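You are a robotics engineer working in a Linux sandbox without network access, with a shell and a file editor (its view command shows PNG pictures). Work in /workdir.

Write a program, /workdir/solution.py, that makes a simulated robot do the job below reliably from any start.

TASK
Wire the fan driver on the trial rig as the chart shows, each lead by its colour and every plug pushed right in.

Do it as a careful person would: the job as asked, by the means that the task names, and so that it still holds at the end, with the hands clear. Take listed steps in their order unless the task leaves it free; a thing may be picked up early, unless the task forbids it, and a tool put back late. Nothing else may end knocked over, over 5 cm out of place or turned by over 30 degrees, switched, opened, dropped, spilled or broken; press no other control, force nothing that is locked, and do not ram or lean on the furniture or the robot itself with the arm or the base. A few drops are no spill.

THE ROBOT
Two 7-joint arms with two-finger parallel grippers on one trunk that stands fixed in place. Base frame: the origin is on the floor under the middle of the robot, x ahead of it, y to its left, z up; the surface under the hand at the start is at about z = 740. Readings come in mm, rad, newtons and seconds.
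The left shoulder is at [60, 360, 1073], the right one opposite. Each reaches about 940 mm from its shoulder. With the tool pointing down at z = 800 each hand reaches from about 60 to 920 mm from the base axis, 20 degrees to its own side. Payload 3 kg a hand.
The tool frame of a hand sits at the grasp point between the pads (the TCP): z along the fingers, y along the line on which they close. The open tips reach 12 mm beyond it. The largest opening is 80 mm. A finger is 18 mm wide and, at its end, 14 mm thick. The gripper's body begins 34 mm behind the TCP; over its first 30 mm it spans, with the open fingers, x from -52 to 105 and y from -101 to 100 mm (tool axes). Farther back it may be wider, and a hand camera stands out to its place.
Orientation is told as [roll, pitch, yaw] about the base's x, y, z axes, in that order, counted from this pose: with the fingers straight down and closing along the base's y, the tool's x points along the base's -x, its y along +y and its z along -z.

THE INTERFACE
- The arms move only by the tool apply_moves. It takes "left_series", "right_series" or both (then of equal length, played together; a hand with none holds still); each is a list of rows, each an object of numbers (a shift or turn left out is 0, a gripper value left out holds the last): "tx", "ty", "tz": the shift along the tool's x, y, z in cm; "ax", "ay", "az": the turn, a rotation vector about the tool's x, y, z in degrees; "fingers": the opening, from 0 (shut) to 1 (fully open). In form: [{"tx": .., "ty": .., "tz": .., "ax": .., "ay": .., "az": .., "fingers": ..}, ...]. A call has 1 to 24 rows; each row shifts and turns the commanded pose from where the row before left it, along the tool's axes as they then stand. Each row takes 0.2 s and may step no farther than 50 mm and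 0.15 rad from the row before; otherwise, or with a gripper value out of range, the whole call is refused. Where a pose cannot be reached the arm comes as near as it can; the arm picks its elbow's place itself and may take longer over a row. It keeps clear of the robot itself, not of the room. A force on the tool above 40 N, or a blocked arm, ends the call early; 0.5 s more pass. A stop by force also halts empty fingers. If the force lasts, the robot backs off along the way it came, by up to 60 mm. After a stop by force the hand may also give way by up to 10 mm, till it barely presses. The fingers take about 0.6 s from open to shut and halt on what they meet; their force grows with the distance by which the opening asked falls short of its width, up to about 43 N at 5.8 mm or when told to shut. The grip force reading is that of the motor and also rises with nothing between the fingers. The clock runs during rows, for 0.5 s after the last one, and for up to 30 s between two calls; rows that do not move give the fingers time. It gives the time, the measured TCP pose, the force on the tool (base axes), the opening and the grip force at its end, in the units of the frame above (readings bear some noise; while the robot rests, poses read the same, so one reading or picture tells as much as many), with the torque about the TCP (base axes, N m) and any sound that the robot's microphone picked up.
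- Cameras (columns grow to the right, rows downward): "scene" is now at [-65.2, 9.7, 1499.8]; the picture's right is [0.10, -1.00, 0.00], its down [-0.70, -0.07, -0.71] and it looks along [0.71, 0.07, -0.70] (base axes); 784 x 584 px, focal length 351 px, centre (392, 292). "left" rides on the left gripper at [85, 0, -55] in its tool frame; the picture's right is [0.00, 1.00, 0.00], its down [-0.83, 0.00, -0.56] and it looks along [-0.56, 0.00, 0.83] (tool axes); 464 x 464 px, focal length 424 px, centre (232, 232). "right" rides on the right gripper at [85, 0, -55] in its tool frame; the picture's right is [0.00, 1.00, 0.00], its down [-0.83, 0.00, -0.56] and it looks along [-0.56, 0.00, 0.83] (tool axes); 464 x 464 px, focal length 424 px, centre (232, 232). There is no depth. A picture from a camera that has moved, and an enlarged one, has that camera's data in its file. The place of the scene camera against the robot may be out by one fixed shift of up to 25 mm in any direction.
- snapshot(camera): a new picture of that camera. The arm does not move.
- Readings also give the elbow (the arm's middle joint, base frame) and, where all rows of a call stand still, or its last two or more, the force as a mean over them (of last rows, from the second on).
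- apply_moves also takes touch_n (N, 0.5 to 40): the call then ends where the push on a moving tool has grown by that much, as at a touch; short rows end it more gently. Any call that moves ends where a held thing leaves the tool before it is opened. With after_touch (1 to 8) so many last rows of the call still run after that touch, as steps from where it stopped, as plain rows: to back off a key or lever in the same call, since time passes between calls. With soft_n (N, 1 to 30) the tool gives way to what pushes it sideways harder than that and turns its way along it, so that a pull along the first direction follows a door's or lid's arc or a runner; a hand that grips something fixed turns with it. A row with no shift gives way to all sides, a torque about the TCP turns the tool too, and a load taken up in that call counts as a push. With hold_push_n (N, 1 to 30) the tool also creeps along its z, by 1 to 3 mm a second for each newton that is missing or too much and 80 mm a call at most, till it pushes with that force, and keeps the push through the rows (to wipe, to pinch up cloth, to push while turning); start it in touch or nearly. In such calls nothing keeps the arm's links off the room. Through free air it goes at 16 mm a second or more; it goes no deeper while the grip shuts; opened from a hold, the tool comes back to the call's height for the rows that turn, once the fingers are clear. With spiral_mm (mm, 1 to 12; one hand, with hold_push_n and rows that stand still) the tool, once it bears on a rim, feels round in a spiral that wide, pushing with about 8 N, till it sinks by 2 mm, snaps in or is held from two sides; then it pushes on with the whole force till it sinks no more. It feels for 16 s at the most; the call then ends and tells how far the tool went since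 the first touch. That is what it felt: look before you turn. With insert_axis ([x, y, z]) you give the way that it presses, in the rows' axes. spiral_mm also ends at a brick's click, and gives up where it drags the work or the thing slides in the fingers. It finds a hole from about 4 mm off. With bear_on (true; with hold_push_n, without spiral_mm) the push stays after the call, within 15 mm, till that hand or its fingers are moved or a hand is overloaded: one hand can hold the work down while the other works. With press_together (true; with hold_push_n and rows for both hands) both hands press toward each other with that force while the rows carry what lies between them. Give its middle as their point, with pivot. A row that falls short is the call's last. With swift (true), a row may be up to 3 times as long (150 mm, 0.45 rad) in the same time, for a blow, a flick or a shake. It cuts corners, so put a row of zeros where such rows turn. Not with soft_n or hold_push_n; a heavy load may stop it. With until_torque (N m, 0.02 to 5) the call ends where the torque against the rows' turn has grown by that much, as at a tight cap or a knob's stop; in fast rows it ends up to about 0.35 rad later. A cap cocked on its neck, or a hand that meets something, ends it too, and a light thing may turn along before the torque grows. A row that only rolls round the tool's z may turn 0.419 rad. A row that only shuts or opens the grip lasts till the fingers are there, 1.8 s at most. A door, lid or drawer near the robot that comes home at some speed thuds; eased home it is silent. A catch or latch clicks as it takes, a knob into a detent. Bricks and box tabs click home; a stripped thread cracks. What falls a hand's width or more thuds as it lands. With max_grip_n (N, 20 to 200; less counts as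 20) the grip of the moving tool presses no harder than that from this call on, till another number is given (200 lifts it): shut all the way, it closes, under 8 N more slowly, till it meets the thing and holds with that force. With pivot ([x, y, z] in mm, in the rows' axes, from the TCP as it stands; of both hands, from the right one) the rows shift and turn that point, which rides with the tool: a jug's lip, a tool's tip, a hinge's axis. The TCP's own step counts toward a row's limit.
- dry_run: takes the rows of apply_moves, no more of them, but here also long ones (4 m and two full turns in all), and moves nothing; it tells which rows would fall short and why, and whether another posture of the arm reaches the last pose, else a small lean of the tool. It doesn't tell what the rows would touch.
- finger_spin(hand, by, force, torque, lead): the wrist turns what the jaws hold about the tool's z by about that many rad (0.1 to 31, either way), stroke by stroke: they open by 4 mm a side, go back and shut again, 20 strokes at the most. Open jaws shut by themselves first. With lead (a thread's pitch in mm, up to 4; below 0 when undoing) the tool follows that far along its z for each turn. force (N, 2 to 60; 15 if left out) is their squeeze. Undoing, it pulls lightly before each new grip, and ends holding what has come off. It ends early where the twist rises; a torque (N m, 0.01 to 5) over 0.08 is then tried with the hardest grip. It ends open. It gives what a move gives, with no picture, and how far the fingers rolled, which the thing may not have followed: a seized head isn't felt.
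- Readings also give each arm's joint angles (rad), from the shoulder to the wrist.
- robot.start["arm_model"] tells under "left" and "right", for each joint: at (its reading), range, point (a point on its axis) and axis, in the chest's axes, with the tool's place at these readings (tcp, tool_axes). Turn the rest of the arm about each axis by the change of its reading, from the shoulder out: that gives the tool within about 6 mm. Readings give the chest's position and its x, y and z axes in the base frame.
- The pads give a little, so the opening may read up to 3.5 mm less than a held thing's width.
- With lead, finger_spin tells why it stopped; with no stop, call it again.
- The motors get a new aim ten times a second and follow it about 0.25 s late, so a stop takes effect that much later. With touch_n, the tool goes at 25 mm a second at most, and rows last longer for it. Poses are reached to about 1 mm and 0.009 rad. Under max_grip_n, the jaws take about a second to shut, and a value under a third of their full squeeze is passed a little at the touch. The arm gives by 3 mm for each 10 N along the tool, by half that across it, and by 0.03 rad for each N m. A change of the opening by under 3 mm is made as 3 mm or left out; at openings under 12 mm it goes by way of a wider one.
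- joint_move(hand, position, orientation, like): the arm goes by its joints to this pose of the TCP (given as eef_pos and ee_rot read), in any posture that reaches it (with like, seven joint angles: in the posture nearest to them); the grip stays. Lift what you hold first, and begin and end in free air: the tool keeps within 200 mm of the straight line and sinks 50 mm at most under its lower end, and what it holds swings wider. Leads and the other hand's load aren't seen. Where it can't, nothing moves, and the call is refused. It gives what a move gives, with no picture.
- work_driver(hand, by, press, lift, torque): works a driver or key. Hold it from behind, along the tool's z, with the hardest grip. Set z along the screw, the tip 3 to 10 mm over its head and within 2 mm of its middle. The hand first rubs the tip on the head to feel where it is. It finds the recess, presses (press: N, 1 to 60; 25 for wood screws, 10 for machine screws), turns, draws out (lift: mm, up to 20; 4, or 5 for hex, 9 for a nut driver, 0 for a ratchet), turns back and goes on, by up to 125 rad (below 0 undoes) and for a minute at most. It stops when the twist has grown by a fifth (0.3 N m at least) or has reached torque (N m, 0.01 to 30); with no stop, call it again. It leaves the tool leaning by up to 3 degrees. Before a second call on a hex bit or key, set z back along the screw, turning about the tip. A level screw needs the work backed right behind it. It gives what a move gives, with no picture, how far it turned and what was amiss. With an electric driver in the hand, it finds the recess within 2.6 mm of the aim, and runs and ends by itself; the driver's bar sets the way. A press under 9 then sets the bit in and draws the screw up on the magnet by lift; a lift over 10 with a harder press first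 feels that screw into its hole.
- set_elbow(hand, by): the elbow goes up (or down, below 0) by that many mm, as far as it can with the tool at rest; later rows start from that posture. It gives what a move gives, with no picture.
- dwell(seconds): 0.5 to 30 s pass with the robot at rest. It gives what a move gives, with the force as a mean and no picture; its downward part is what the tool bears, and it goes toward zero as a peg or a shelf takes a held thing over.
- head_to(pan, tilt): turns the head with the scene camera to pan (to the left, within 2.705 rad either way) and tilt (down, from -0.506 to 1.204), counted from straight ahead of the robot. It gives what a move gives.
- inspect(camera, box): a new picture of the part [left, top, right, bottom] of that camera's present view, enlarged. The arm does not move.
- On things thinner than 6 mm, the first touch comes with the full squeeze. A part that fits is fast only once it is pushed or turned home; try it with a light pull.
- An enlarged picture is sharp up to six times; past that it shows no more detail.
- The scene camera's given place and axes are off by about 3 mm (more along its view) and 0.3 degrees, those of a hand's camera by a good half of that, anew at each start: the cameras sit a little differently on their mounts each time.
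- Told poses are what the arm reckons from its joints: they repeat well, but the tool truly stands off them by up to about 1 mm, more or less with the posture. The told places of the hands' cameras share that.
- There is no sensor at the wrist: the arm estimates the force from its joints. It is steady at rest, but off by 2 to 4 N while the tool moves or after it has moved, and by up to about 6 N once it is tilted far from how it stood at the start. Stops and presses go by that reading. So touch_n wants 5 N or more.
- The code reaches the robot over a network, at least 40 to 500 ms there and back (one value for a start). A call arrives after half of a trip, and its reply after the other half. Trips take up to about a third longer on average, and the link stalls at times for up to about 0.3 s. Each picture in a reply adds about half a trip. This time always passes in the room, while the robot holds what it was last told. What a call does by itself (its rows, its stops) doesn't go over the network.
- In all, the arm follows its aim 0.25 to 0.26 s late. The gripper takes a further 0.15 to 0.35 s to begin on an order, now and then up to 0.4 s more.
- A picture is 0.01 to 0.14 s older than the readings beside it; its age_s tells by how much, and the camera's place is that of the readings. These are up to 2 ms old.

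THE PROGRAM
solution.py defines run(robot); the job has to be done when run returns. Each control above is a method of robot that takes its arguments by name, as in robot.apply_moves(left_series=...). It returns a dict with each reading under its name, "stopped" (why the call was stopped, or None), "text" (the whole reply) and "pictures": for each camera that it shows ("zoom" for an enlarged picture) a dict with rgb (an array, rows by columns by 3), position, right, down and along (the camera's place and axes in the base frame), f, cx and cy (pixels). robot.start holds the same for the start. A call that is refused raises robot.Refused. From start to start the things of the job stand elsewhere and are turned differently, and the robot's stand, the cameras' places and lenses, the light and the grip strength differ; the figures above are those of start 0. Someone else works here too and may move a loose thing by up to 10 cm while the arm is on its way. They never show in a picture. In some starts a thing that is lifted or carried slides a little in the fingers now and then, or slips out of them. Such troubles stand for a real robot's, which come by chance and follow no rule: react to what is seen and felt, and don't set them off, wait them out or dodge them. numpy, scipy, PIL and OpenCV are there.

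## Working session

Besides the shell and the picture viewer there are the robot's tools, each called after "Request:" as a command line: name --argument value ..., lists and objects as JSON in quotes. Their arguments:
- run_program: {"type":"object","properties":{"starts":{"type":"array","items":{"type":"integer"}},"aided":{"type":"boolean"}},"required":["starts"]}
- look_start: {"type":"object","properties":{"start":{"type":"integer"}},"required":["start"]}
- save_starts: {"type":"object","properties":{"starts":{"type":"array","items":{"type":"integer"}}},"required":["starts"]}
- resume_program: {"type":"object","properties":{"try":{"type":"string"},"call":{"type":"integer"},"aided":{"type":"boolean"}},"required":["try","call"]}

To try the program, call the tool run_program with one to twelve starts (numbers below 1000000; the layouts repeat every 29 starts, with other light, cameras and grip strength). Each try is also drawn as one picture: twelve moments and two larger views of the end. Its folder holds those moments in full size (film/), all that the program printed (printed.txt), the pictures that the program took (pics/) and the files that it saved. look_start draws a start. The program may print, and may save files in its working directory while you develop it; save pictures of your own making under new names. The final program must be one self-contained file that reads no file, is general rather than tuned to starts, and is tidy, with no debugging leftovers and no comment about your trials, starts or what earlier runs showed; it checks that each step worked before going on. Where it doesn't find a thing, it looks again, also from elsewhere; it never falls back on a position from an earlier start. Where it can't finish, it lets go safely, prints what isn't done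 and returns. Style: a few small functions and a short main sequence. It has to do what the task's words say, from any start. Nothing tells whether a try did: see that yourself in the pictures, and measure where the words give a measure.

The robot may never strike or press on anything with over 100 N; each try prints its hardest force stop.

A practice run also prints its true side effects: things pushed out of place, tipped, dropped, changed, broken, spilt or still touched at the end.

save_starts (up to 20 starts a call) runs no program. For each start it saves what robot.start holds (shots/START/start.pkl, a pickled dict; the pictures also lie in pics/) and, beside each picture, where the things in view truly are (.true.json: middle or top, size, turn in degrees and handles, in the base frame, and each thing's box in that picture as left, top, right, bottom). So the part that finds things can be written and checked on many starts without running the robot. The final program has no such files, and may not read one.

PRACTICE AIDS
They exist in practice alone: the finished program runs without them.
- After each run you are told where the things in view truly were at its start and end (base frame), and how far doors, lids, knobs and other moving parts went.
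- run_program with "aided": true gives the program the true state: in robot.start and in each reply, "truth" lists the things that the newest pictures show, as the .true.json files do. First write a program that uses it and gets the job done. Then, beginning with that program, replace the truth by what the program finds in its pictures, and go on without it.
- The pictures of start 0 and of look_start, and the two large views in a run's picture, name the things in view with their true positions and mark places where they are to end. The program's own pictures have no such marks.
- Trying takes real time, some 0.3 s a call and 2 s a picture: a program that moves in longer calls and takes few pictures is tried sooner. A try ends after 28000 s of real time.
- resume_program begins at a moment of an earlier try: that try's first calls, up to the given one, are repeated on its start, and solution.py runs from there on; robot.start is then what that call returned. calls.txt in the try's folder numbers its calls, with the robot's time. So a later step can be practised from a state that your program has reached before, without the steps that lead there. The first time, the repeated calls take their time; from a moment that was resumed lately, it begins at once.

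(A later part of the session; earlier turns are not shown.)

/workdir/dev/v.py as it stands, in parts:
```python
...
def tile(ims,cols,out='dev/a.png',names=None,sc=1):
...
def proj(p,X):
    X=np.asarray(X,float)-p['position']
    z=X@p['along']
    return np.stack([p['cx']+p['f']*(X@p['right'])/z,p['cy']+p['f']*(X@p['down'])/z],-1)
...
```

Request:
run_program --starts '[0,1,2,3,4,5,6,7,8,9]' --aided true

```text
start 0: the program ran to its end; ended at 8 s after 8 calls; force stops 0; side effects: none; picture: runs/008_start0/film.png
truly, at the start (base frame, mm): red lead middle [616.0, 149.0, 743.0]; red plug middle [593.0, 404.0, 747.0], turned -161.0 degrees; red plug middle [643.0, -105.0, 747.0], turned 6.0 degrees; blue lead middle [662.0, -20.0, 743.0]; blue plug middle [672.0, 195.0, 747.0], turned 168.0 degrees; blue plug middle [652.0, -237.0, 747.0], turned 4.0 degrees; green lead middle [535.0, 217.0, 743.0]; green plug middle [548.0, 468.0, 747.0], turned 177.0 degrees; green plug middle [523.0, -34.0, 747.0], turned -2.0 degrees; yellow lead middle [585.0, 174.0, 743.0]; yellow plug middle [608.0, 475.0, 747.0], turned -4.0 degrees; yellow plug middle [567.0, -126.0, 747.0], turned 175.0 degrees
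truly, at the end (base frame, mm): red lead middle [616.0, 149.0, 743.0]; red plug middle [593.0, 404.0, 747.0], turned -161.0 degrees; red plug middle [643.0, -105.0, 747.0], turned 6.0 degrees; blue lead middle [662.0, -20.0, 743.0]; blue plug middle [672.0, 195.0, 747.0], turned 168.0 degrees; blue plug middle [652.0, -237.0, 747.0], turned 4.0 degrees; green lead middle [535.0, 217.0, 743.0]; green plug middle [548.0, 468.0, 747.0], turned 177.0 degrees; green plug middle [523.0, -34.0, 747.0], turned -2.0 degrees; yellow lead middle [585.0, 174.0, 743.0]; yellow plug middle [608.0, 475.0, 747.0], turned -4.0 degrees; yellow plug middle [567.0, -126.0, 747.0], turned 175.0 degrees

start 1: the program ran to its end; ended at 6 s after 8 calls; force stops 0; side effects: none; picture: runs/008_start1/film.png
truly, at the start (base frame, mm): red lead middle [639.0, 73.0, 743.0]; red plug middle [639.0, 329.0, 747.0], turned 180.0 degrees; red plug middle [640.0, -183.0, 747.0], turned 1.0 degrees; blue lead middle [727.0, -136.0, 743.0]; blue plug middle [731.0, 80.0, 747.0], turned 170.0 degrees; blue plug middle [723.0, -352.0, 747.0], turned 4.0 degrees; green lead middle [549.0, 4.0, 743.0]; green plug middle [604.0, 247.0, 747.0], turned 166.0 degrees; green plug middle [488.0, -238.0, 747.0], turned -12.0 degrees; yellow lead middle [524.0, -80.0, 743.0]; yellow plug middle [517.0, 222.0, 747.0], turned 1.0 degrees; yellow plug middle [534.0, -381.0, 747.0], turned -179.0 degrees
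truly, at the end (base frame, mm): red lead middle [639.0, 73.0, 743.0]; red plug middle [639.0, 329.0, 747.0], turned 180.0 degrees; red plug middle [640.0, -183.0, 747.0], turned 1.0 degrees; blue lead middle [727.0, -136.0, 743.0]; blue plug middle [731.0, 80.0, 747.0], turned 170.0 degrees; blue plug middle [723.0, -352.0, 747.0], turned 4.0 degrees; green lead middle [549.0, 4.0, 743.0]; green plug middle [604.0, 247.0, 747.0], turned 166.0 degrees; green plug middle [488.0, -238.0, 747.0], turned -12.0 degrees; yellow lead middle [524.0, -80.0, 743.0]; yellow plug middle [517.0, 222.0, 747.0], turned 1.0 degrees; yellow plug middle [534.0, -381.0, 747.0], turned -179.0 degrees

start 2: the program ran to its end; ended at 6 s after 8 calls; force stops 0; side effects: none; picture: runs/008_start2/film.png
truly, at the start (base frame, mm): red lead middle [650.0, 144.0, 743.0]; red plug middle [683.0, 398.0, 747.0], turned 172.0 degrees; red plug middle [620.0, -111.0, 747.0], turned -6.0 degrees; blue lead middle [562.0, -135.0, 743.0]; blue plug middle [577.0, 81.0, 747.0], turned 167.0 degrees; blue plug middle [546.0, -351.0, 747.0], turned 1.0 degrees; green lead middle [595.0, -29.0, 743.0]; green plug middle [592.0, 222.0, 747.0], turned -180.0 degrees; green plug middle [599.0, -280.0, 747.0], turned 1.0 degrees; yellow lead middle [470.0, -65.0, 743.0]; yellow plug middle [455.0, 236.0, 747.0], turned 3.0 degrees; yellow plug middle [483.0, -366.0, 747.0], turned -178.0 degrees
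truly, at the end (base frame, mm): red lead middle [650.0, 144.0, 743.0]; red plug middle [683.0, 398.0, 747.0], turned 172.0 degrees; red plug middle [620.0, -111.0, 747.0], turned -6.0 degrees; blue lead middle [562.0, -135.0, 743.0]; blue plug middle [577.0, 81.0, 747.0], turned 167.0 degrees; blue plug middle [546.0, -351.0, 747.0], turned 1.0 degrees; green lead middle [595.0, -29.0, 743.0]; green plug middle [592.0, 222.0, 747.0], turned -180.0 degrees; green plug middle [599.0, -280.0, 747.0], turned 1.0 degrees; yellow lead middle [470.0, -65.0, 743.0]; yellow plug middle [455.0, 236.0, 747.0], turned 3.0 degrees; yellow plug middle [483.0, -366.0, 747.0], turned -178.0 degrees

start 3: the program ran to its end; ended at 6 s after 8 calls; force stops 0; side effects: none; picture: runs/008_start3/film.png
truly, at the start (base frame, mm): red lead middle [609.0, -108.0, 743.0]; red plug middle [508.0, 107.0, 747.0], turned 40.0 degrees; red plug middle [613.0, -360.0, 747.0], turned 176.0 degrees; blue lead middle [549.0, 67.0, 744.0]; blue plug middle [543.0, 284.0, 747.0], turned 1.0 degrees; blue plug middle [536.0, -148.0, 747.0], turned 176.0 degrees; green lead middle [643.0, 107.0, 743.0]; green plug middle [647.0, 359.0, 747.0], turned 178.0 degrees; green plug middle [639.0, -144.0, 747.0], turned -1.0 degrees; yellow lead middle [498.0, 69.0, 743.0]; yellow plug middle [580.0, 351.0, 747.0], turned -18.0 degrees; yellow plug middle [475.0, -225.0, 747.0], turned 168.0 degrees; wiring chart middle [941.0, 112.0, 873.0], turned -91.0 degrees
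truly, at the end (base frame, mm): red lead middle [609.0, -108.0, 743.0]; red plug middle [508.0, 107.0, 747.0], turned 40.0 degrees; red plug middle [613.0, -360.0, 747.0], turned 176.0 degrees; blue lead middle [549.0, 67.0, 744.0]; blue plug middle [543.0, 284.0, 747.0], turned 1.0 degrees; blue plug middle [536.0, -148.0, 747.0], turned 176.0 degrees; green lead middle [643.0, 107.0, 743.0]; green plug middle [647.0, 359.0, 747.0], turned 178.0 degrees; green plug middle [639.0, -144.0, 747.0], turned -1.0 degrees; yellow lead middle [498.0, 69.0, 743.0]; yellow plug middle [580.0, 351.0, 747.0], turned -18.0 degrees; yellow plug middle [475.0, -225.0, 747.0], turned 168.0 degrees; wiring chart middle [941.0, 112.0, 873.0], turned -91.0 degrees

start 4: the program ran to its end; ended at 8 s after 8 calls; force stops 0; side effects: none; picture: runs/008_start4/film.png
truly, at the start (base frame, mm): red lead middle [678.0, -57.0, 743.0]; red plug middle [653.0, 198.0, 747.0], turned -175.0 degrees; red plug middle [705.0, -312.0, 747.0], turned 6.0 degrees; blue lead middle [620.0, -53.0, 743.0]; blue plug middle [598.0, 162.0, 747.0], turned 178.0 degrees; blue plug middle [642.0, -268.0, 747.0], turned 14.0 degrees; green lead middle [554.0, 123.0, 744.0]; green plug middle [541.0, 375.0, 747.0], turned -179.0 degrees; green plug middle [578.0, -126.0, 747.0], turned -2.0 degrees; yellow lead middle [558.0, -36.0, 743.0]; yellow plug middle [580.0, 258.0, 747.0], turned -1.0 degrees; yellow plug middle [510.0, -329.0, 747.0], turned 173.0 degrees
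truly, at the end (base frame, mm): red lead middle [678.0, -57.0, 743.0]; red plug middle [653.0, 198.0, 747.0], turned -175.0 degrees; red plug middle [705.0, -312.0, 747.0], turned 6.0 degrees; blue lead middle [620.0, -53.0, 743.0]; blue plug middle [598.0, 162.0, 747.0], turned 178.0 degrees; blue plug middle [642.0, -268.0, 747.0], turned 14.0 degrees; green lead middle [554.0, 123.0, 744.0]; green plug middle [541.0, 375.0, 747.0], turned -179.0 degrees; green plug middle [578.0, -126.0, 747.0], turned -2.0 degrees; yellow lead middle [558.0, -36.0, 743.0]; yellow plug middle [580.0, 258.0, 747.0], turned -1.0 degrees; yellow plug middle [510.0, -329.0, 747.0], turned 173.0 degrees

start 5: the program ran to its end; ended at 6 s after 8 calls; force stops 0; side effects: none; picture: runs/008_start5/film.png
truly, at the start (base frame, mm): red lead middle [686.0, 110.0, 743.0]; red plug middle [642.0, 361.0, 747.0], turned -170.0 degrees; red plug middle [732.0, -142.0, 747.0], turned 11.0 degrees; blue lead middle [677.0, 59.0, 743.0]; blue plug middle [687.0, 275.0, 747.0], turned 175.0 degrees; blue plug middle [667.0, -158.0, 747.0], turned 1.0 degrees; green lead middle [519.0, 53.0, 743.0]; green plug middle [487.0, 302.0, 747.0], turned -173.0 degrees; green plug middle [555.0, -194.0, 747.0], turned 6.0 degrees; yellow lead middle [547.0, -47.0, 743.0]; yellow plug middle [598.0, 250.0, 747.0], turned -10.0 degrees; yellow plug middle [487.0, -341.0, 747.0], turned 169.0 degrees
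truly, at the end (base frame, mm): red lead middle [686.0, 110.0, 743.0]; red plug middle [642.0, 361.0, 747.0], turned -170.0 degrees; red plug middle [732.0, -142.0, 747.0], turned 11.0 degrees; blue lead middle [677.0, 59.0, 743.0]; blue plug middle [687.0, 275.0, 747.0], turned 175.0 degrees; blue plug middle [667.0, -158.0, 747.0], turned 1.0 degrees; green lead middle [519.0, 53.0, 743.0]; green plug middle [487.0, 302.0, 747.0], turned -173.0 degrees; green plug middle [555.0, -194.0, 747.0], turned 6.0 degrees; yellow lead middle [547.0, -47.0, 743.0]; yellow plug middle [598.0, 250.0, 747.0], turned -10.0 degrees; yellow plug middle [487.0, -341.0, 747.0], turned 169.0 degrees

start 6: the program ran to its end; ended at 8 s after 8 calls; force stops 0; side effects: none; picture: runs/008_start6/film.png
truly, at the start (base frame, mm): red lead middle [718.0, 8.0, 743.0]; red plug middle [715.0, 264.0, 747.0], turned -180.0 degrees; red plug middle [726.0, -249.0, 747.0], turned 2.0 degrees; blue lead middle [704.0, -58.0, 743.0]; blue plug middle [727.0, 157.0, 747.0], turned 153.0 degrees; blue plug middle [680.0, -273.0, 747.0], turned 1.0 degrees; green lead middle [624.0, 156.0, 743.0]; green plug middle [656.0, 405.0, 747.0], turned 172.0 degrees; green plug middle [594.0, -93.0, 747.0], turned -7.0 degrees; yellow lead middle [553.0, -64.0, 743.0]; yellow plug middle [487.0, 230.0, 747.0], turned 13.0 degrees; yellow plug middle [617.0, -358.0, 747.0], turned -168.0 degrees
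truly, at the end (base frame, mm): red lead middle [718.0, 8.0, 743.0]; red plug middle [715.0, 264.0, 747.0], turned -180.0 degrees; red plug middle [726.0, -249.0, 747.0], turned 2.0 degrees; blue lead middle [704.0, -58.0, 743.0]; blue plug middle [727.0, 157.0, 747.0], turned 153.0 degrees; blue plug middle [680.0, -273.0, 747.0], turned 1.0 degrees; green lead middle [624.0, 156.0, 743.0]; green plug middle [656.0, 405.0, 747.0], turned 172.0 degrees; green plug middle [594.0, -93.0, 747.0], turned -7.0 degrees; yellow lead middle [553.0, -64.0, 743.0]; yellow plug middle [487.0, 230.0, 747.0], turned 13.0 degrees; yellow plug middle [617.0, -358.0, 747.0], turned -168.0 degrees; wiring chart middle [1009.0, 179.0, 873.0], turned -84.0 degrees

start 7: the program ran to its end; ended at 7 s after 8 calls; force stops 0; side effects: none; picture: runs/008_start7/film.png
truly, at the start (base frame, mm): red lead middle [670.0, 149.0, 743.0]; red plug middle [649.0, 404.0, 747.0], turned -176.0 degrees; red plug middle [693.0, -107.0, 747.0], turned 6.0 degrees; blue lead middle [628.0, 88.0, 743.0]; blue plug middle [609.0, 303.0, 747.0], turned -176.0 degrees; blue plug middle [645.0, -127.0, 747.0], turned 6.0 degrees; green lead middle [596.0, 215.0, 743.0]; green plug middle [549.0, 461.0, 747.0], turned 12.0 degrees; green plug middle [652.0, -29.0, 747.0], turned -148.0 degrees; yellow lead middle [491.0, 135.0, 743.0]; yellow plug middle [486.0, 436.0, 747.0], turned 1.0 degrees; yellow plug middle [493.0, -166.0, 747.0], turned -180.0 degrees
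truly, at the end (base frame, mm): red lead middle [670.0, 149.0, 743.0]; red plug middle [649.0, 404.0, 747.0], turned -176.0 degrees; red plug middle [693.0, -107.0, 747.0], turned 6.0 degrees; blue lead middle [628.0, 88.0, 743.0]; blue plug middle [609.0, 303.0, 747.0], turned -176.0 degrees; blue plug middle [645.0, -127.0, 747.0], turned 6.0 degrees; green lead middle [596.0, 215.0, 743.0]; green plug middle [549.0, 461.0, 747.0], turned 12.0 degrees; green plug middle [652.0, -29.0, 747.0], turned -148.0 degrees; yellow lead middle [491.0, 135.0, 743.0]; yellow plug middle [486.0, 436.0, 747.0], turned 1.0 degrees; yellow plug middle [493.0, -166.0, 747.0], turned -180.0 degrees

start 8: the program ran to its end; ended at 7 s after 8 calls; force stops 0; side effects: none; picture: runs/008_start8/film.png
truly, at the start (base frame, mm): red lead middle [633.0, 38.0, 743.0]; red plug middle [618.0, 290.0, 747.0], turned 171.0 degrees; red plug middle [651.0, -215.0, 747.0], turned 5.0 degrees; blue lead middle [613.0, 22.0, 743.0]; blue plug middle [657.0, 233.0, 747.0], turned 104.0 degrees; blue plug middle [566.0, -190.0, 747.0], turned 152.0 degrees; green lead middle [553.0, 173.0, 743.0]; green plug middle [588.0, 422.0, 747.0], turned 171.0 degrees; green plug middle [519.0, -76.0, 747.0], turned -7.0 degrees; yellow lead middle [455.0, -12.0, 743.0]; yellow plug middle [476.0, 288.0, 747.0], turned -4.0 degrees; yellow plug middle [432.0, -313.0, 747.0], turned 175.0 degrees
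truly, at the end (base frame, mm): red lead middle [633.0, 38.0, 743.0]; red plug middle [618.0, 290.0, 747.0], turned 171.0 degrees; red plug middle [651.0, -215.0, 747.0], turned 5.0 degrees; blue lead middle [613.0, 22.0, 743.0]; blue plug middle [657.0, 233.0, 747.0], turned 104.0 degrees; blue plug middle [566.0, -190.0, 747.0], turned 152.0 degrees; green lead middle [553.0, 173.0, 743.0]; green plug middle [588.0, 422.0, 747.0], turned 171.0 degrees; green plug middle [519.0, -76.0, 747.0], turned -7.0 degrees; yellow lead middle [455.0, -12.0, 743.0]; yellow plug middle [476.0, 288.0, 747.0], turned -4.0 degrees; yellow plug middle [432.0, -313.0, 747.0], turned 175.0 degrees

start 9: the program ran to its end; ended at 6 s after 8 calls; force stops 0; side effects: none; picture: runs/008_start9/film.png
truly, at the start (base frame, mm): red lead middle [649.0, 136.0, 743.0]; red plug middle [618.0, 390.0, 747.0], turned -173.0 degrees; red plug middle [683.0, -118.0, 747.0], turned 8.0 degrees; blue lead middle [643.0, -27.0, 743.0]; blue plug middle [646.0, 189.0, 747.0], turned -14.0 degrees; blue plug middle [642.0, -243.0, 747.0], turned 180.0 degrees; green lead middle [532.0, 110.0, 743.0]; green plug middle [553.0, 361.0, 747.0], turned 175.0 degrees; green plug middle [513.0, -140.0, 747.0], turned -4.0 degrees; yellow lead middle [475.0, 39.0, 743.0]; yellow plug middle [447.0, 339.0, 747.0], turned 6.0 degrees; yellow plug middle [501.0, -261.0, 747.0], turned -176.0 degrees
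truly, at the end (base frame, mm): red lead middle [649.0, 136.0, 743.0]; red plug middle [618.0, 390.0, 747.0], turned -173.0 degrees; red plug middle [683.0, -118.0, 747.0], turned 8.0 degrees; blue lead middle [643.0, -27.0, 743.0]; blue plug middle [646.0, 189.0, 747.0], turned -14.0 degrees; blue plug middle [642.0, -243.0, 747.0], turned 180.0 degrees; green lead middle [532.0, 110.0, 743.0]; green plug middle [553.0, 361.0, 747.0], turned 175.0 degrees; green plug middle [513.0, -140.0, 747.0], turned -4.0 degrees; yellow lead middle [475.0, 39.0, 743.0]; yellow plug middle [447.0, 339.0, 747.0], turned 6.0 degrees; yellow plug middle [501.0, -261.0, 747.0], turned -176.0 degrees; wiring chart middle [992.0, -33.0, 873.0], turned -102.0 degrees
```

```bash
cd /workdir; cat > dev/p1.py <<'E'
import sys; sys.path.insert(0,'dev')
from v import *
def top_view(pics,z,x0,x1,y0,y1,res=1.0):
    X,Y=np.meshgrid(np.arange(x1,x0,-res),np.arange(y1,y0,-res),indexing='ij')
    pts=np.stack([X,Y,np.full_like(X,z)],-1)
    out=np.zeros(X.shape+(3,),np.uint8); best=np.zeros(X.shape)
    for p in pics:
        q=(proj(p,pts)-0.5).astype(np.float32); h,w=p['rgb'].shape[:2]
        m=np.minimum(np.minimum(q[...,0],w-1-q[...,0]),np.minimum(q[...,1],h-1-q[...,1]))
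        im=cv2.remap(p['rgb'],q[...,0],q[...,1],cv2.INTER_LINEAR)
        out[m>best]=im[m>best]; best=np.maximum(best,m)
    return out
if __name__=='__main__':
    ims=[]
    for s in range(10):
        P=pickle.load(open(f'runs/008_start{s}/P.pkl','rb'))
        im=top_view(P['z'],747,380,860,-520,640)
        for t in P['truth']:
            if 'plug' in t['name']:
                x,y,_=t['centre']; cv2.drawMarker(im,(int(640-y),int(860-x)),(0,0,0),cv2.MARKER_CROSS,8)
        ims.append(im); print([round(p['f']/P['scene']['f'],1) for p in P['z']])
    tile(ims[:8],2,'dev/a.png',sc=0.85)
E
python3 dev/p1.py
```

```text
[3.8, 4.0, 4.2]
[4.6, 4.6, 4.5]
[4.8, 4.8, 4.7]
[3.8, 3.9, 4.0]
[4.4, 4.5, 4.6]
[3.9, 3.8, 3.7]
[4.6, 4.6, 4.4]
[4.0, 4.4, 4.8]
[4.3, 4.3, 4.3]
[4.3, 4.4, 4.4]
```

View /workdir/dev/a.png

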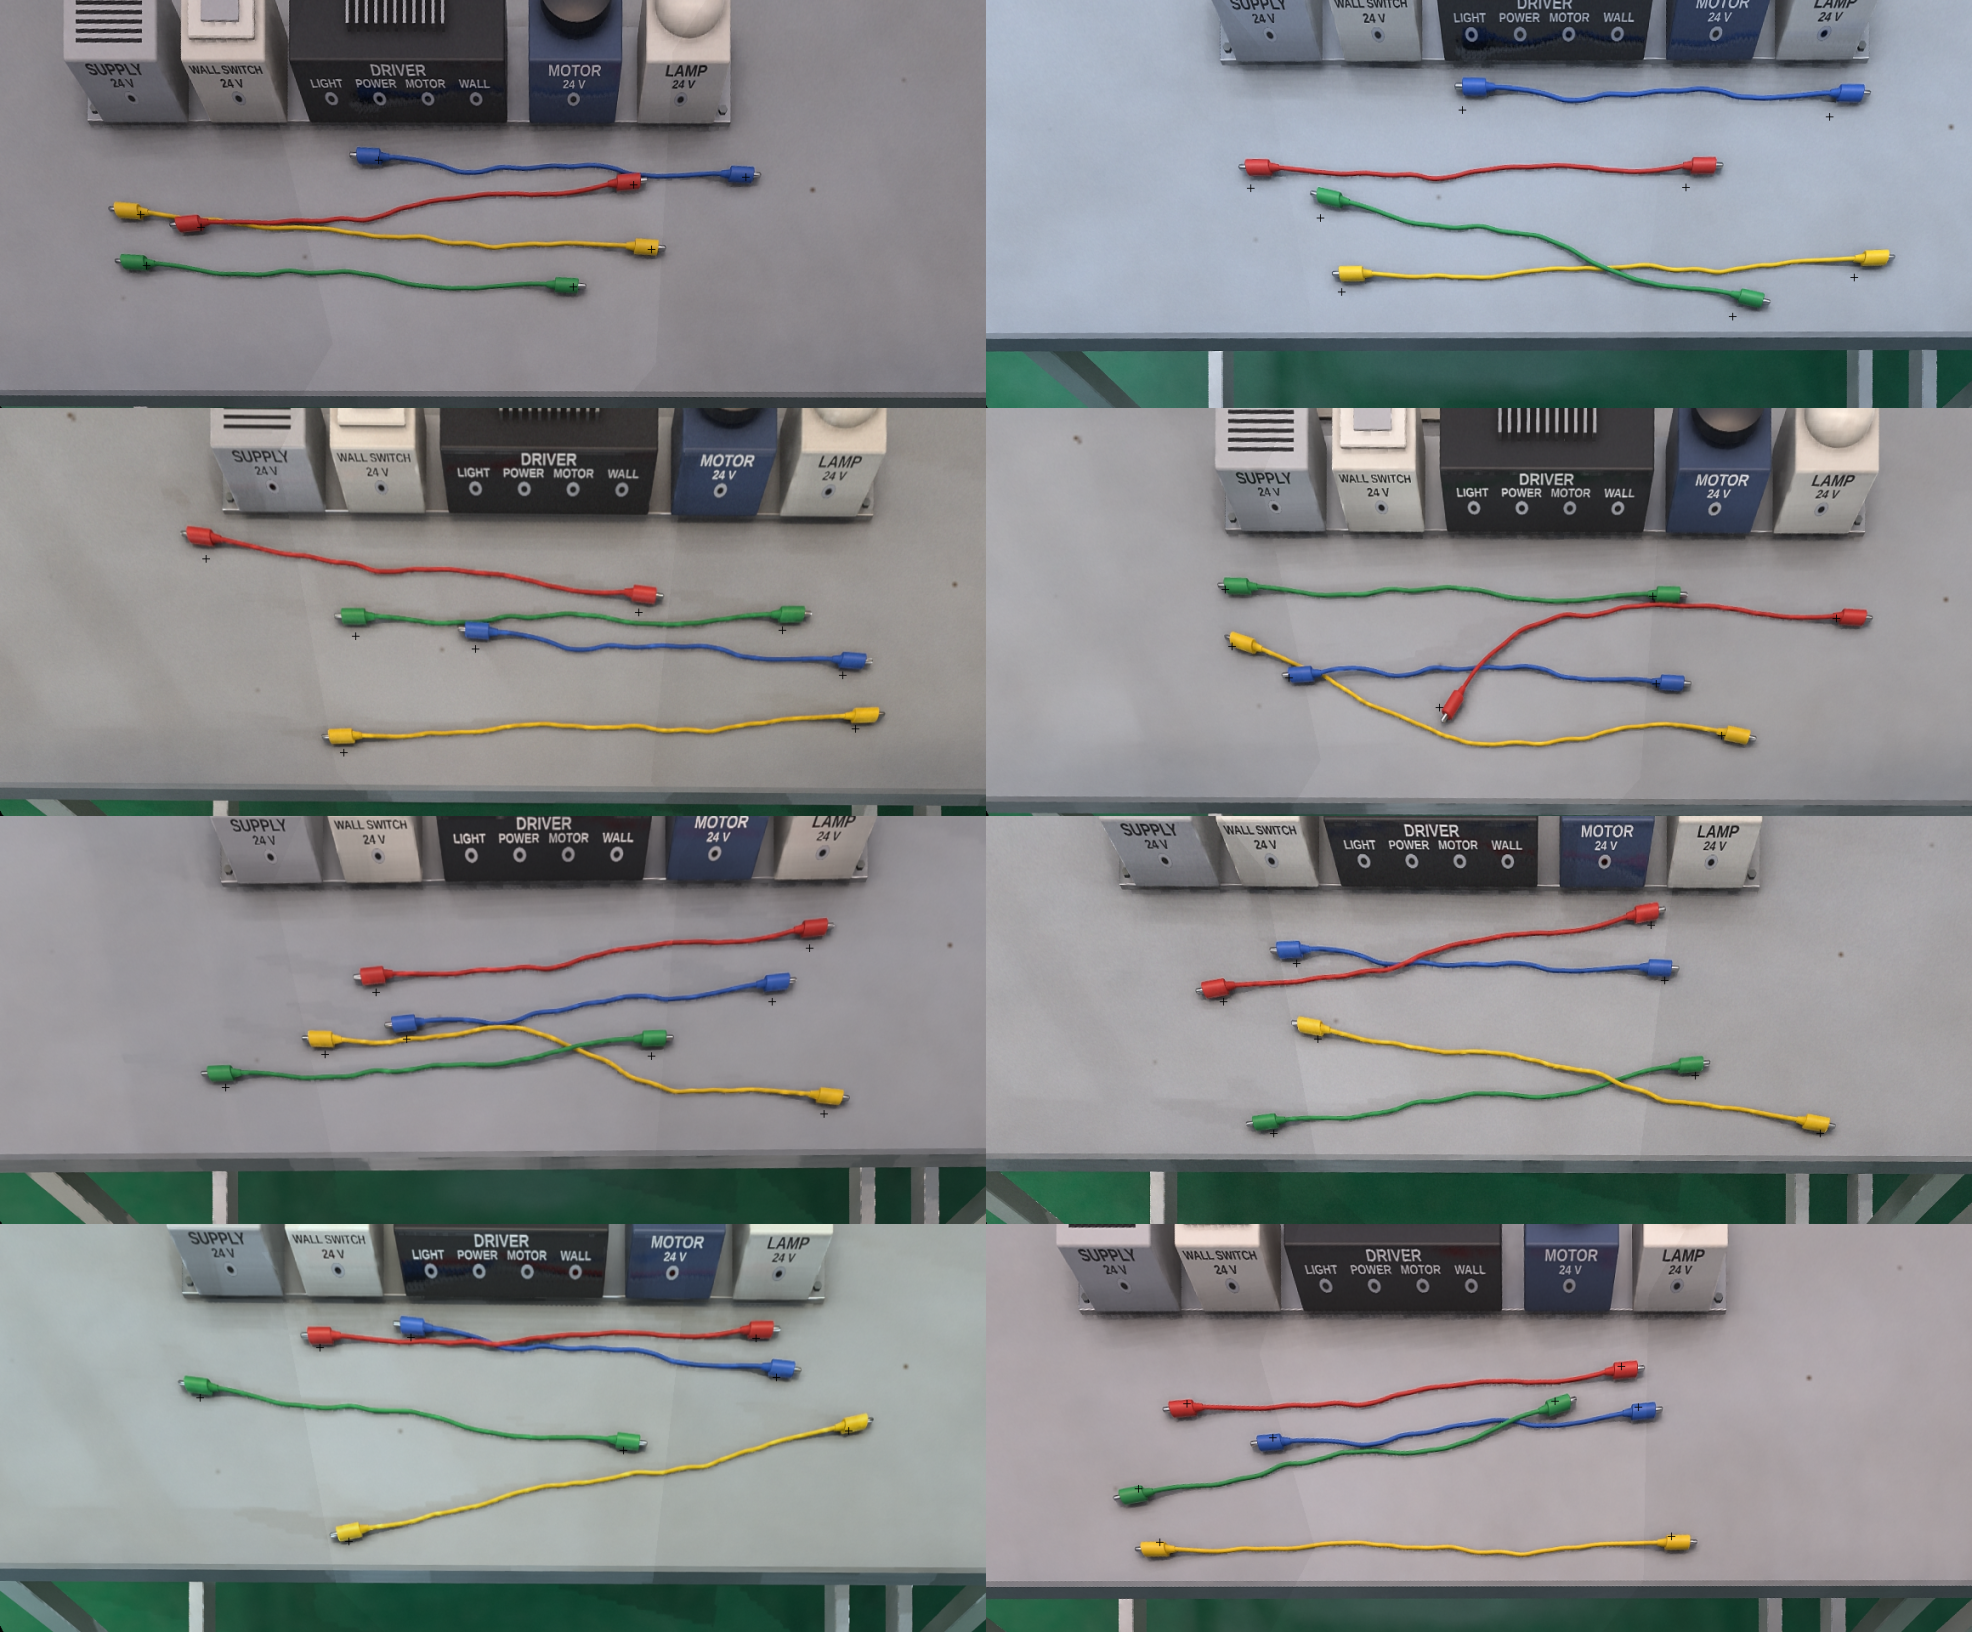

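```bash
cd /workdir; cat > dev/p2.py <<'E'
import sys; sys.path.insert(0,'dev')
from p1 import *
import json
from scipy.optimize import least_squares
np.set_printoptions(precision=1,suppress=True,linewidth=200)
U=np.array([304,184,81,27,-27,-81,-190,-309.5])
def shifted(a,dx,dy):
    return cv2.warpAffine(a,np.float32([[1,0,-dx],[0,1,-dy]]),a.shape[::-1])
def hole_map(im,r=4.6):
    g=np.log(cv2.GaussianBlur(im.astype(np.float32).mean(2),(0,0),0.8)+25)
    ring=np.min([shifted(g,r*np.cos(a),r*np.sin(a)) for a in np.arange(8)*np.pi/4],0)
    return np.clip(ring-g,0,None)
def find_rig(pics,r=4.6):
    W=(620,900,-520,640)
    h=hole_map(top_view(pics,774,*W),r)
    hb=cv2.GaussianBlur(cv2.dilate(np.minimum(h,0.4),np.ones((5,5))),(0,0),1.5)
    best=max(((s.max(),np.unravel_index(s.argmax(),s.shape),a) for a in np.radians(np.arange(-6,6.1,0.5)) for s in [sum(shifted(hb,-u*np.cos(a),u*np.sin(a)) for u in U)]),key=lambda t:t[0])
    sc,(i,j),a=best
    pts=[]
    for u in U:
        ci,cj=int(round(i+u*np.sin(a))),int(round(j-u*np.cos(a)))
        w=h[ci-5:ci+6,cj-5:cj+6]**2
        I,J=np.mgrid[ci-5:ci+6,cj-5:cj+6]
        pts.append((W[1]-(w*I).sum()/w.sum(),W[3]-(w*J).sum()/w.sum(),np.sqrt(w.max())))
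    return sc,np.array(pts)
def shift_from_truth(pics,truth):
    pass
if __name__=='__main__':
  for s in range(10):
    P=pickle.load(open(f'runs/008_start{s}/P.pkl','rb'))
    sc,pts=find_rig(P['z'])
    k=np.polyfit(pts[:,1],pts[:,0],1)
    print(s,round(sc,2),'yaw',round(-np.degrees(k[0]),2),(pts[:,1]-pts[2:6,1].mean())/(pts[0,1]-pts[-1,1])*613.5,pts[:,0]-np.polyval(k,pts[:,1]),pts[:,2].min().round(2))
    for h in('left','right'):
        sc,q=find_rig([P[h]]); print('   ',h,round(sc,2),q[q[:,2]>0.15][:,:2].ravel())
E
python3 dev/p2.py 2>/dev/null
```

```text
0 2.41 yaw -0.13 [ 304.   184.4   80.7   26.9  -26.7  -81.  -189.7 -309.5] [-0.  -0.1 -0.1 -0.   0.4 -0.1 -0.1 -0. ] 0.53
    left 1.25 [708.2 332.2 707.4 229.2 706.6 176.  707.7 123. ]
```

```bash
cd /workdir; sed -i "s/    for h in('left','right'):/    for h in ():/" dev/p2.py; python3 dev/p2.py; python3 - <<'E'
import sys; sys.path.insert(0,'dev')
from p2 import *
ims=[]
for s in range(10):
    P=pickle.load(open(f'runs/008_start{s}/P.pkl','rb'))
    ims+= [P['left']['rgb'][::-1,::-1],P['right']['rgb'][::-1,::-1]]
tile(ims[:12],6,sc=0.65)
E
```

```text
0 2.41 yaw -0.13 [ 304.   184.4   80.7   26.9  -26.7  -81.  -189.7 -309.5] [-0.  -0.1 -0.1 -0.   0.4 -0.1 -0.1 -0. ] 0.53
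 ** On entry to DLASCL parameter number  4 had an illegal value
 ** On entry to DLASCL parameter number  4 had an illegal value
 ** On entry to DLASCL parameter number  4 had an illegal value
 ** On entry to DLASCL parameter number  4 had an illegal value
 ** On entry to DLASCL parameter number  5 had an illegal value
 ** On entry to DLASCL parameter number  4 had an illegal value/workdir/dev/p2.py:24: RuntimeWarning: invalid value encountered in scalar divide
  pts.append((W[1]-(w*I).sum()/w.sum(),W[3]-(w*J).sum()/w.sum(),np.sqrt(w.max())))
Traceback (most recent call last):
  File "/workdir/dev/p2.py", line 32, in <module>
    k=np.polyfit(pts[:,1],pts[:,0],1)
numpy.linalg.LinAlgError: SVD did not converge in Linear Least Squares
```

View /workdir/dev/a.png

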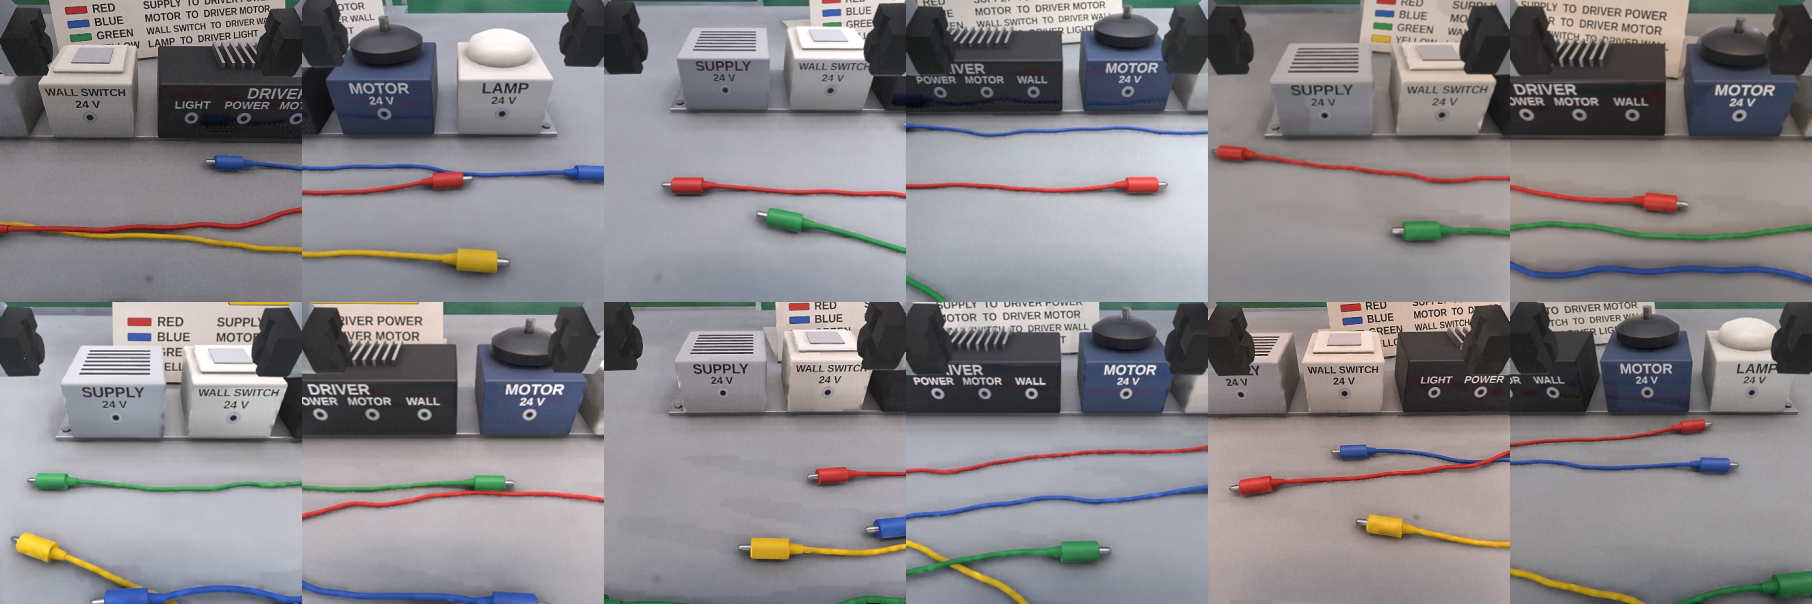

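```bash
cd /workdir; cat > dev/p2.py <<'E'
import sys; sys.path.insert(0,'dev')
from p1 import *
import json
from scipy.optimize import least_squares
np.set_printoptions(precision=1,suppress=True,linewidth=200)
U=np.array([304,184.4,81,27,-27,-81,-189.7,-309.5])
def shifted(a,dx,dy):
    return cv2.warpAffine(a,np.float32([[1,0,-dx],[0,1,-dy]]),a.shape[::-1])
def holes(pics,r=4.6,th=0.12):
    W=(620,900,-520,640)
    im=top_view(pics,774,*W)
    g=np.log(cv2.GaussianBlur(im.astype(np.float32).mean(2),(0,0),0.8)+25)
    h=np.clip(np.min([shifted(g,r*np.cos(a),r*np.sin(a)) for a in np.arange(8)*np.pi/4],0)-g,0,None)
    n,lab=cv2.connectedComponents((h>th).astype(np.uint8))
    out=[]
    for k in range(1,n):
        I,J=np.nonzero(lab==k); w=h[I,J]**2
        out.append((W[1]-w@I/w.sum(),W[3]-w@J/w.sum(),h[I,J].max()))
    return np.array(out)
def find_rig(pics,**kw):
    H=holes(pics,**kw); best=(1e9,)
    t=(U-U[-1])/(U[0]-U[-1])
    for a in H:
        for b in H:
            if abs((a[1]-b[1])/(U[0]-U[-1])-1)<0.06 and abs(a[0]-b[0])<100:
                pred=b[:2]+np.outer(t,(a-b)[:2])
                D=np.linalg.norm(pred[:,None]-H[None,:,:2],axis=2)
                c=np.minimum(D.min(1),5).sum()
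                if c<best[0]: best=(c,H[D.argmin(1)])
    return best
if __name__=='__main__':
  for s in range(10):
    P=pickle.load(open(f'runs/008_start{s}/P.pkl','rb'))
    sc,pts=find_rig(P['z'])
    k=np.polyfit(pts[:,1],pts[:,0],1)
    print(s,round(sc,2),'yaw',round(-np.degrees(k[0]),2),(pts[:,1]-pts[2:6,1].mean())/(pts[0,1]-pts[-1,1])*613.5,pts[:,0]-np.polyval(k,pts[:,1]),pts[:,2].min().round(2),len(holes(P['z'])))
    for h in ('left','right'):
        q=holes([P[h]],th=0.3); print('   ',h,q[:,:2].ravel())
E
python3 dev/p2.py
```

```text
0 1.35 yaw -0.13 [ 304.   184.3   80.7   26.9  -26.7  -80.9 -189.6 -309.5] [-0.  -0.1 -0.1 -0.   0.5 -0.1 -0.1 -0. ] 0.53 147
    left [767.  372.  765.4 363.4 767.7 350.  766.5 324.  767.  315.  766.  389.  765.  377.  766.  338.  763.  136.5 763.  102.  761.6 362.  761.  349.  758.5 361.  759.5 125.  758.  376.  758.  316.  757.
 126.  755.  368.  755.  360.  753.8 134.4 753.  345.3 753.6 321.  753.  314.  753.  312.  753.4 107.3 739.6 352.  739.7 349.2 738.6 341.7 739.  334.  736.  227.3 733.5 176.7 735.  152.  734.  115.
 730.2 339.2 729.5 349.  728.5 329.  729.7 155.6 708.2 332.3 707.4 228.7 706.5 176. ]
    right [ 775.2 -164.4  775.  -186.   773.4 -175.   773.  -185.   771.1  -50.9  759.5 -177.   743.  -159.   742.6 -166.   734.4 -164.   732.6 -154.2  733.5 -175.   711.4  -39.9  711.3 -161.3  687.3 -199.2
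  628.  -100. ]
1 1.61 yaw 0.17 [ 303.9  184.4   80.7   27.   -26.8  -80.9 -189.7 -309.6] [ 0.1  0.1 -0.   0.  -0.3 -0.3  0.2  0.1] 0.55 137
    left [841.  321.  840.  287.  833.  193.  833.3 136.3 834.  126.  825.5 165.  822.  195.  818.  142.  816.  169.  816.  134.  799.  312.  797.  173.7 789.  310.  787.6 299.  787.5 176.5 785.6 186.7 730.9
 350.2]
    right [ 825.  -216.   825.  -238.5  823.     3.   822.5   -7.8  817.    22.   815.    21.   813.    20.   811.    -1.   809.   -11.   786.5   48.   785.4  -13.7  785.6  -31.6  784.    47.   781.7   22.
  755.   -83.5  756.  -191.   754.   -31. ]
2 3.84 yaw -0.5 [ 304.7  184.6   80.8   26.9  -26.9  -80.7 -189.4 -308.8] [ 0.1 -0.  -0.1  0.  -0.1  0.   0.1 -0. ] 0.77 96
    left [773.  287.  772.  279.  770.  140.  740.5 176.  739.5 311.  732.  309.  731.  299.  731.  188.  709.5 304.7 710.2 184.9 686.7 347.7]
    right [ 771.     4.   770.    51.   770.    36.   769.6   23.   764.2 -238.2  761.5   38.8  762.6    4.6  762.    -6.1  763.  -207.   763.6 -215.   761.  -214.   759.    13.   757.    30.   754.1   28.7
  756.    12.   753.    48.   753.    21.   753.    11.   752.8    0.3  730.9  -12.4  731.1  -30.4  728.    23.   706.3 -190.9  704.8   23.1  705.1  -30.1  705.4  -83.1]
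3 1.2 yaw -0.25 [ 304.2  184.5   80.9   26.9  -26.9  -80.8 -189.6 -309.3] [-0.1  0.   0.   0.   0.   0.1 -0.1 -0. ] 0.75 159
    left [890.5 231.  835.5 249.5 825.  249.  825.3 239.6 773.2 288.4 774.  322.  774.  309.  772.5 280.8 769.8 141.6 769.4 197.  768.5 182.  768.5 156.  768.  190.  763.5 169.  763.  125.  761.  198.  758.5
 207.  759.  163.  758.  185.  758.  140.  756.  173.  753.5 329.  740.9 313.  741.6 305.  741.6 184.  740.8 177.2 732.1 180.4 731.5 321.  731.6 301.  730.2 190.5 710.3 306.3 710.3 186.4 687.6 349.9]
    right [ 771.8 -234.9  770.8   42.3  771.7    8.   771.    -2.9  771.  -204.   772.  -212.   769.  -211.   767.    16.   763.7   32.5  763.    52.   763.    25.   764.    15.   761.2    3.6  739.1   -9.4
  739.3  -27.2  742.   -35.   736.5   26.   712.1   26.7  712.4  -26.8  712.6  -80.1  713.  -187.9]
4 1.12 yaw 0.42 [ 303.8  184.4   80.8   26.9  -26.8  -80.9 -189.7 -309.7] [ 0. -0.  0. -0. -0. -0.  0.  0.] 0.66 117
    left [852.9 234.2 845.4 289.3 845.4 280.4 845.  351.  845.  310.  843.  332.  842.4 126.2 841.7 288.  840.  195.  840.9 187.  840.4 178.5 840.5 152.  841.5 136.8 838.9 205.7 836.  180.  837.5 153.  837.
 145.  835.4 139.  833.5 133.5 832.5 285.  832.8 165.8 833.  140.  831.  345.  829.1 196.3 830.  141.  825.9 211.  826.4 205.  825.9 160.  826.2 142.3 826.5 126.5 825.  183.  825.  154.  826.  136.
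 823.5 169.5 824.  134.  821.  297.  819.4 331.  806.2 182.4 806.6 159.  805.1 322.5 803.8 314.  804.9 306.  804.2 174.2 803.  166.  797.  321.  793.7 177.6 792.8 312.3 791.5 301.4 789.8 320.9 791.1
 187.5 791.7 167.  765.  184.  733.8 350.8]
    right [ 880.  -138.   829.     7.   828.2   -4.2  827.7 -239.4  828.    22.   827.  -216.   826.    28.   826.  -208.   824.    27.   823.    15.   822.    26.   820.    25.   818.    24.   816.7    2.7
  816.    23.   814.    22.   794.4   30.4  791.1   52.9  790.4  -10.3  793.   -16.   790.5  -28.4  794.   -37.   788.    34.   787.4   25.7  758.1   26.   758.3  -28.   758.   -82.1  757.9 -191.4]
5 1.32 yaw -0.19 [ 304.2  184.6   80.8   26.9  -27.   -80.7 -189.7 -309.3] [ 0.  -0.  -0.1  0.1  0.  -0.1  0.2 -0.1] 0.65 145
    left [837.6 408.  834.2 291.6 834.2 265.6 835.  257.  835.  255.  831.2 331.7 831.8 320.8 833.  315.  831.9 280.  825.8 292.1 825.5 247.2 819.7 333.2 822.  321.  822.  318.  819.4 404.  819.1 283.  819.
 277.  814.3 402.1 817.  332.  816.3 310.6 816.4 301.4 816.4 290.3 817.  258.  817.  255.  799.5 298.4 798.1 435.1 799.  418.  799.  412.  798.1 290.  798.8 282.  799.  275.  798.   96.8 798.  426.
 796.2 172.8 797.4 164.  797.  158.  797.6 129.8 798.  121.  795.5 424.5 794.4 159.  795.7 122.  792.1 123.3 791.5 297.  789.9 177.  791.5 160.  790.5 100.9 787.6 289.2 786.2 419.9 786.5 278.3 784.5
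 408.5 784.7 297.7 783.  427.8]
    right [ 835.8 -215.   835.1 -242.   835.3 -231.7  834.7 -251.5  833.  -214.   829.7 -116.8  831.  -250.   829.6 -213.   826.5 -212.   822.7 -211.   824.  -254.   817.  -229.   815.4 -239.   812.3 -211.
  797.5 -218.   796.6 -225.   793.    38.   790.    37.   786.3 -221.5  784.2 -211.   785.  -231.   758.9   17.   759.   -92.5  758.6 -213.   727.8 -243.8]
6 6.4 yaw -0.48 [ 305.2  185.2   80.9   27.   -27.   -80.9 -189.4 -308.3] [-0.   0.1 -0.1  0.1 -0.  -0.1 -0.   0.1] 0.69 115
    left [895.  160.  891.9 161.2 887.  298.4 876.  287.3 875.  297.  875.  295.  876.  285.  839.  408.  839.  381.  839.  368.  839.  358.  837.4 347.1 838.  398.  836.  389.  835.3 224.6 834.3 198.7 835.
 191.  835.4 188.5 833.9 176.9 831.1 395.6 831.9 266.  833.1 255.  832.1 214.  829.  194.  828.  406.  827.  342.  826.4 226.  826.  182.  819.9 219.  820.4 202.  819.4 269.  819.4 263.  820.  213.
 820.  187.  817.  339.  817.5 247.5 817.5 238.  817.5 228.  817.5 194.  816.  383.  814.8 376.2 814.9 364.  816.  352.  813.5 397.  814.  385.  814.  348.  814.  338.  800.4 375.  800.4 358.  800.4
 237.9 800.4 215.  798.4 365.4 798.4 229.6 796.7 112.8 790.1 118.2 788.2 362.3 788.2 231.2 787.5 352.  786.  241.  786.7 220.3 785.  370.5 785.  239.  761.  353.  730.8 390.1]
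    right [ 834.  -176.6  800.6 -272.3  798.6   22.   798.  -278.4  795.7   48.1  795.6   29.9  788.5 -274.   786.4 -263.5  762.2 -140.3  761.    24. ]
7 3.12 yaw -0.0 [ 304.6  184.6   80.9   26.9  -27.   -80.8 -189.5 -308.9] [-0.  -0.   0.   0.  -0.   0.   0.1 -0.1] 0.51 169
    left [833.  327.  831.5 393.  830.  136.3 819.5 133.9 797.  344.7 791.7 177.6 792.6 114.2 793.   96.  790.   97.  787.5 342.  786.5 332.  788.  155.2 760.  334.5 760.  230.5 760.  176. ]
    right [ 834.4 -161.4  836.  -183.   830.1  -50.4  818.  -159.4  815.5 -174.   798.3 -154.8  796.5 -163.   797.2 -177.4  786.4 -161.1  786.4 -173.   783.3 -152.7  784.  -172.   729.1 -196.6]
8 1.2 yaw 0.0 [ 303.9  184.5   80.8   26.9  -26.9  -80.8 -189.7 -309.6] [ 0.1 -0.  -0.  -0.  -0.  -0.1 -0.   0.1] 0.68 95
    left [888.5 214.  887.  220.  881.  231.  767.  406.  762.7 321.  761.9 281.  764.  268.  761.5 331.5 757.  250.  756.  426.  756.  417.  754.  416.  752.5 284.  751.  401.6 752.  333.  748.3 409.7 737.
 298.  736.  424.  735.5 290.8 736.  283.  736.  276.  733.  162.  730.6 127.4 730.  163.  728.  419.  727.  289.5 726.1 279.2 728.  180.  728.  164.  725.6 299.  706.  405.  705.3 286.4 705.1 184.2
 704.  130.5]
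    right [ 769.6 -210.5  770.7 -238.   770.5 -247.2  771.  -261.   768.1 -114.5  765.5 -209.   762.5 -208.   761.6 -250.   756.  -236.   754.  -205.   741.  -215.   739.  -221.   737.    24.   731.5 -218.
  729.8 -208.3  710.8   18.2  710.1  -90.8  709.2 -210.   685.5 -241.5]
9 1.75 yaw -0.05 [ 303.7  184.4   80.8   27.   -27.   -80.8 -189.7 -309.8] [-0.  -0.  -0.   0.1  0.2 -0.2 -0.  -0. ] 0.79 136
    left [774.9 289.6 775.  281.5 775.8 351.2 775.  349.  775.3 341.  773.8 332.  775.6 323.6 775.6 310.4 771.6 189.5 771.3 181.3 773.  166.  772.5 140.4 772.9 129.8 771.  340.  771.  331.  770.4 208.  772.
 196.5 772.  155.  772.  118.  769.6 156.  766.5 350.5 767.5 284.  766.4 183.  765.  347.  765.5 286.  765.5 168.5 766.  143.  765.5 137.  766.  124.1 764.  344.  762.4 198.  764.  144.  761.3 145.
 760.  213.  759.6 185.  758.  172.2 759.  163.  759.4 157.  758.6 146.  758.7 138.1 758.  191.  758.  183.  754.3 343.5 754.6 331.  755.  322.  755.  294.4 743.  324.  743.4 322.  741.8 314.1 742.5
 306.2 743.7 184.8 742.  177.  744.  168.  744.  162.  734.  179.6 733.  314.  733.  312.  732.  302.  732.  189.7 734.  182.  733.2 169.1 731.7 322.7 710.7 307.4 711.2 185.9 687.7 350.4]
    right [ 871.  -132.   856.  -132.4  856.7 -139.7  847.  -131.   846.  -128.   764.9   43.1  765.5    8.7  765.    -2.3  765.  -212.   765.  -234.9  761.6   17.   758.4   33.5  759.    16.   755.8    4.7
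  756.    25.   756.    -5.   737.    32.1  737.   -14.   737.   -35.   734.2   -8.7  734.4  -26.6  731.7   27.5  709.    27.   708.2  -26.3  708.3  -79.9  707.9 -188.1  707.    28. ]
```

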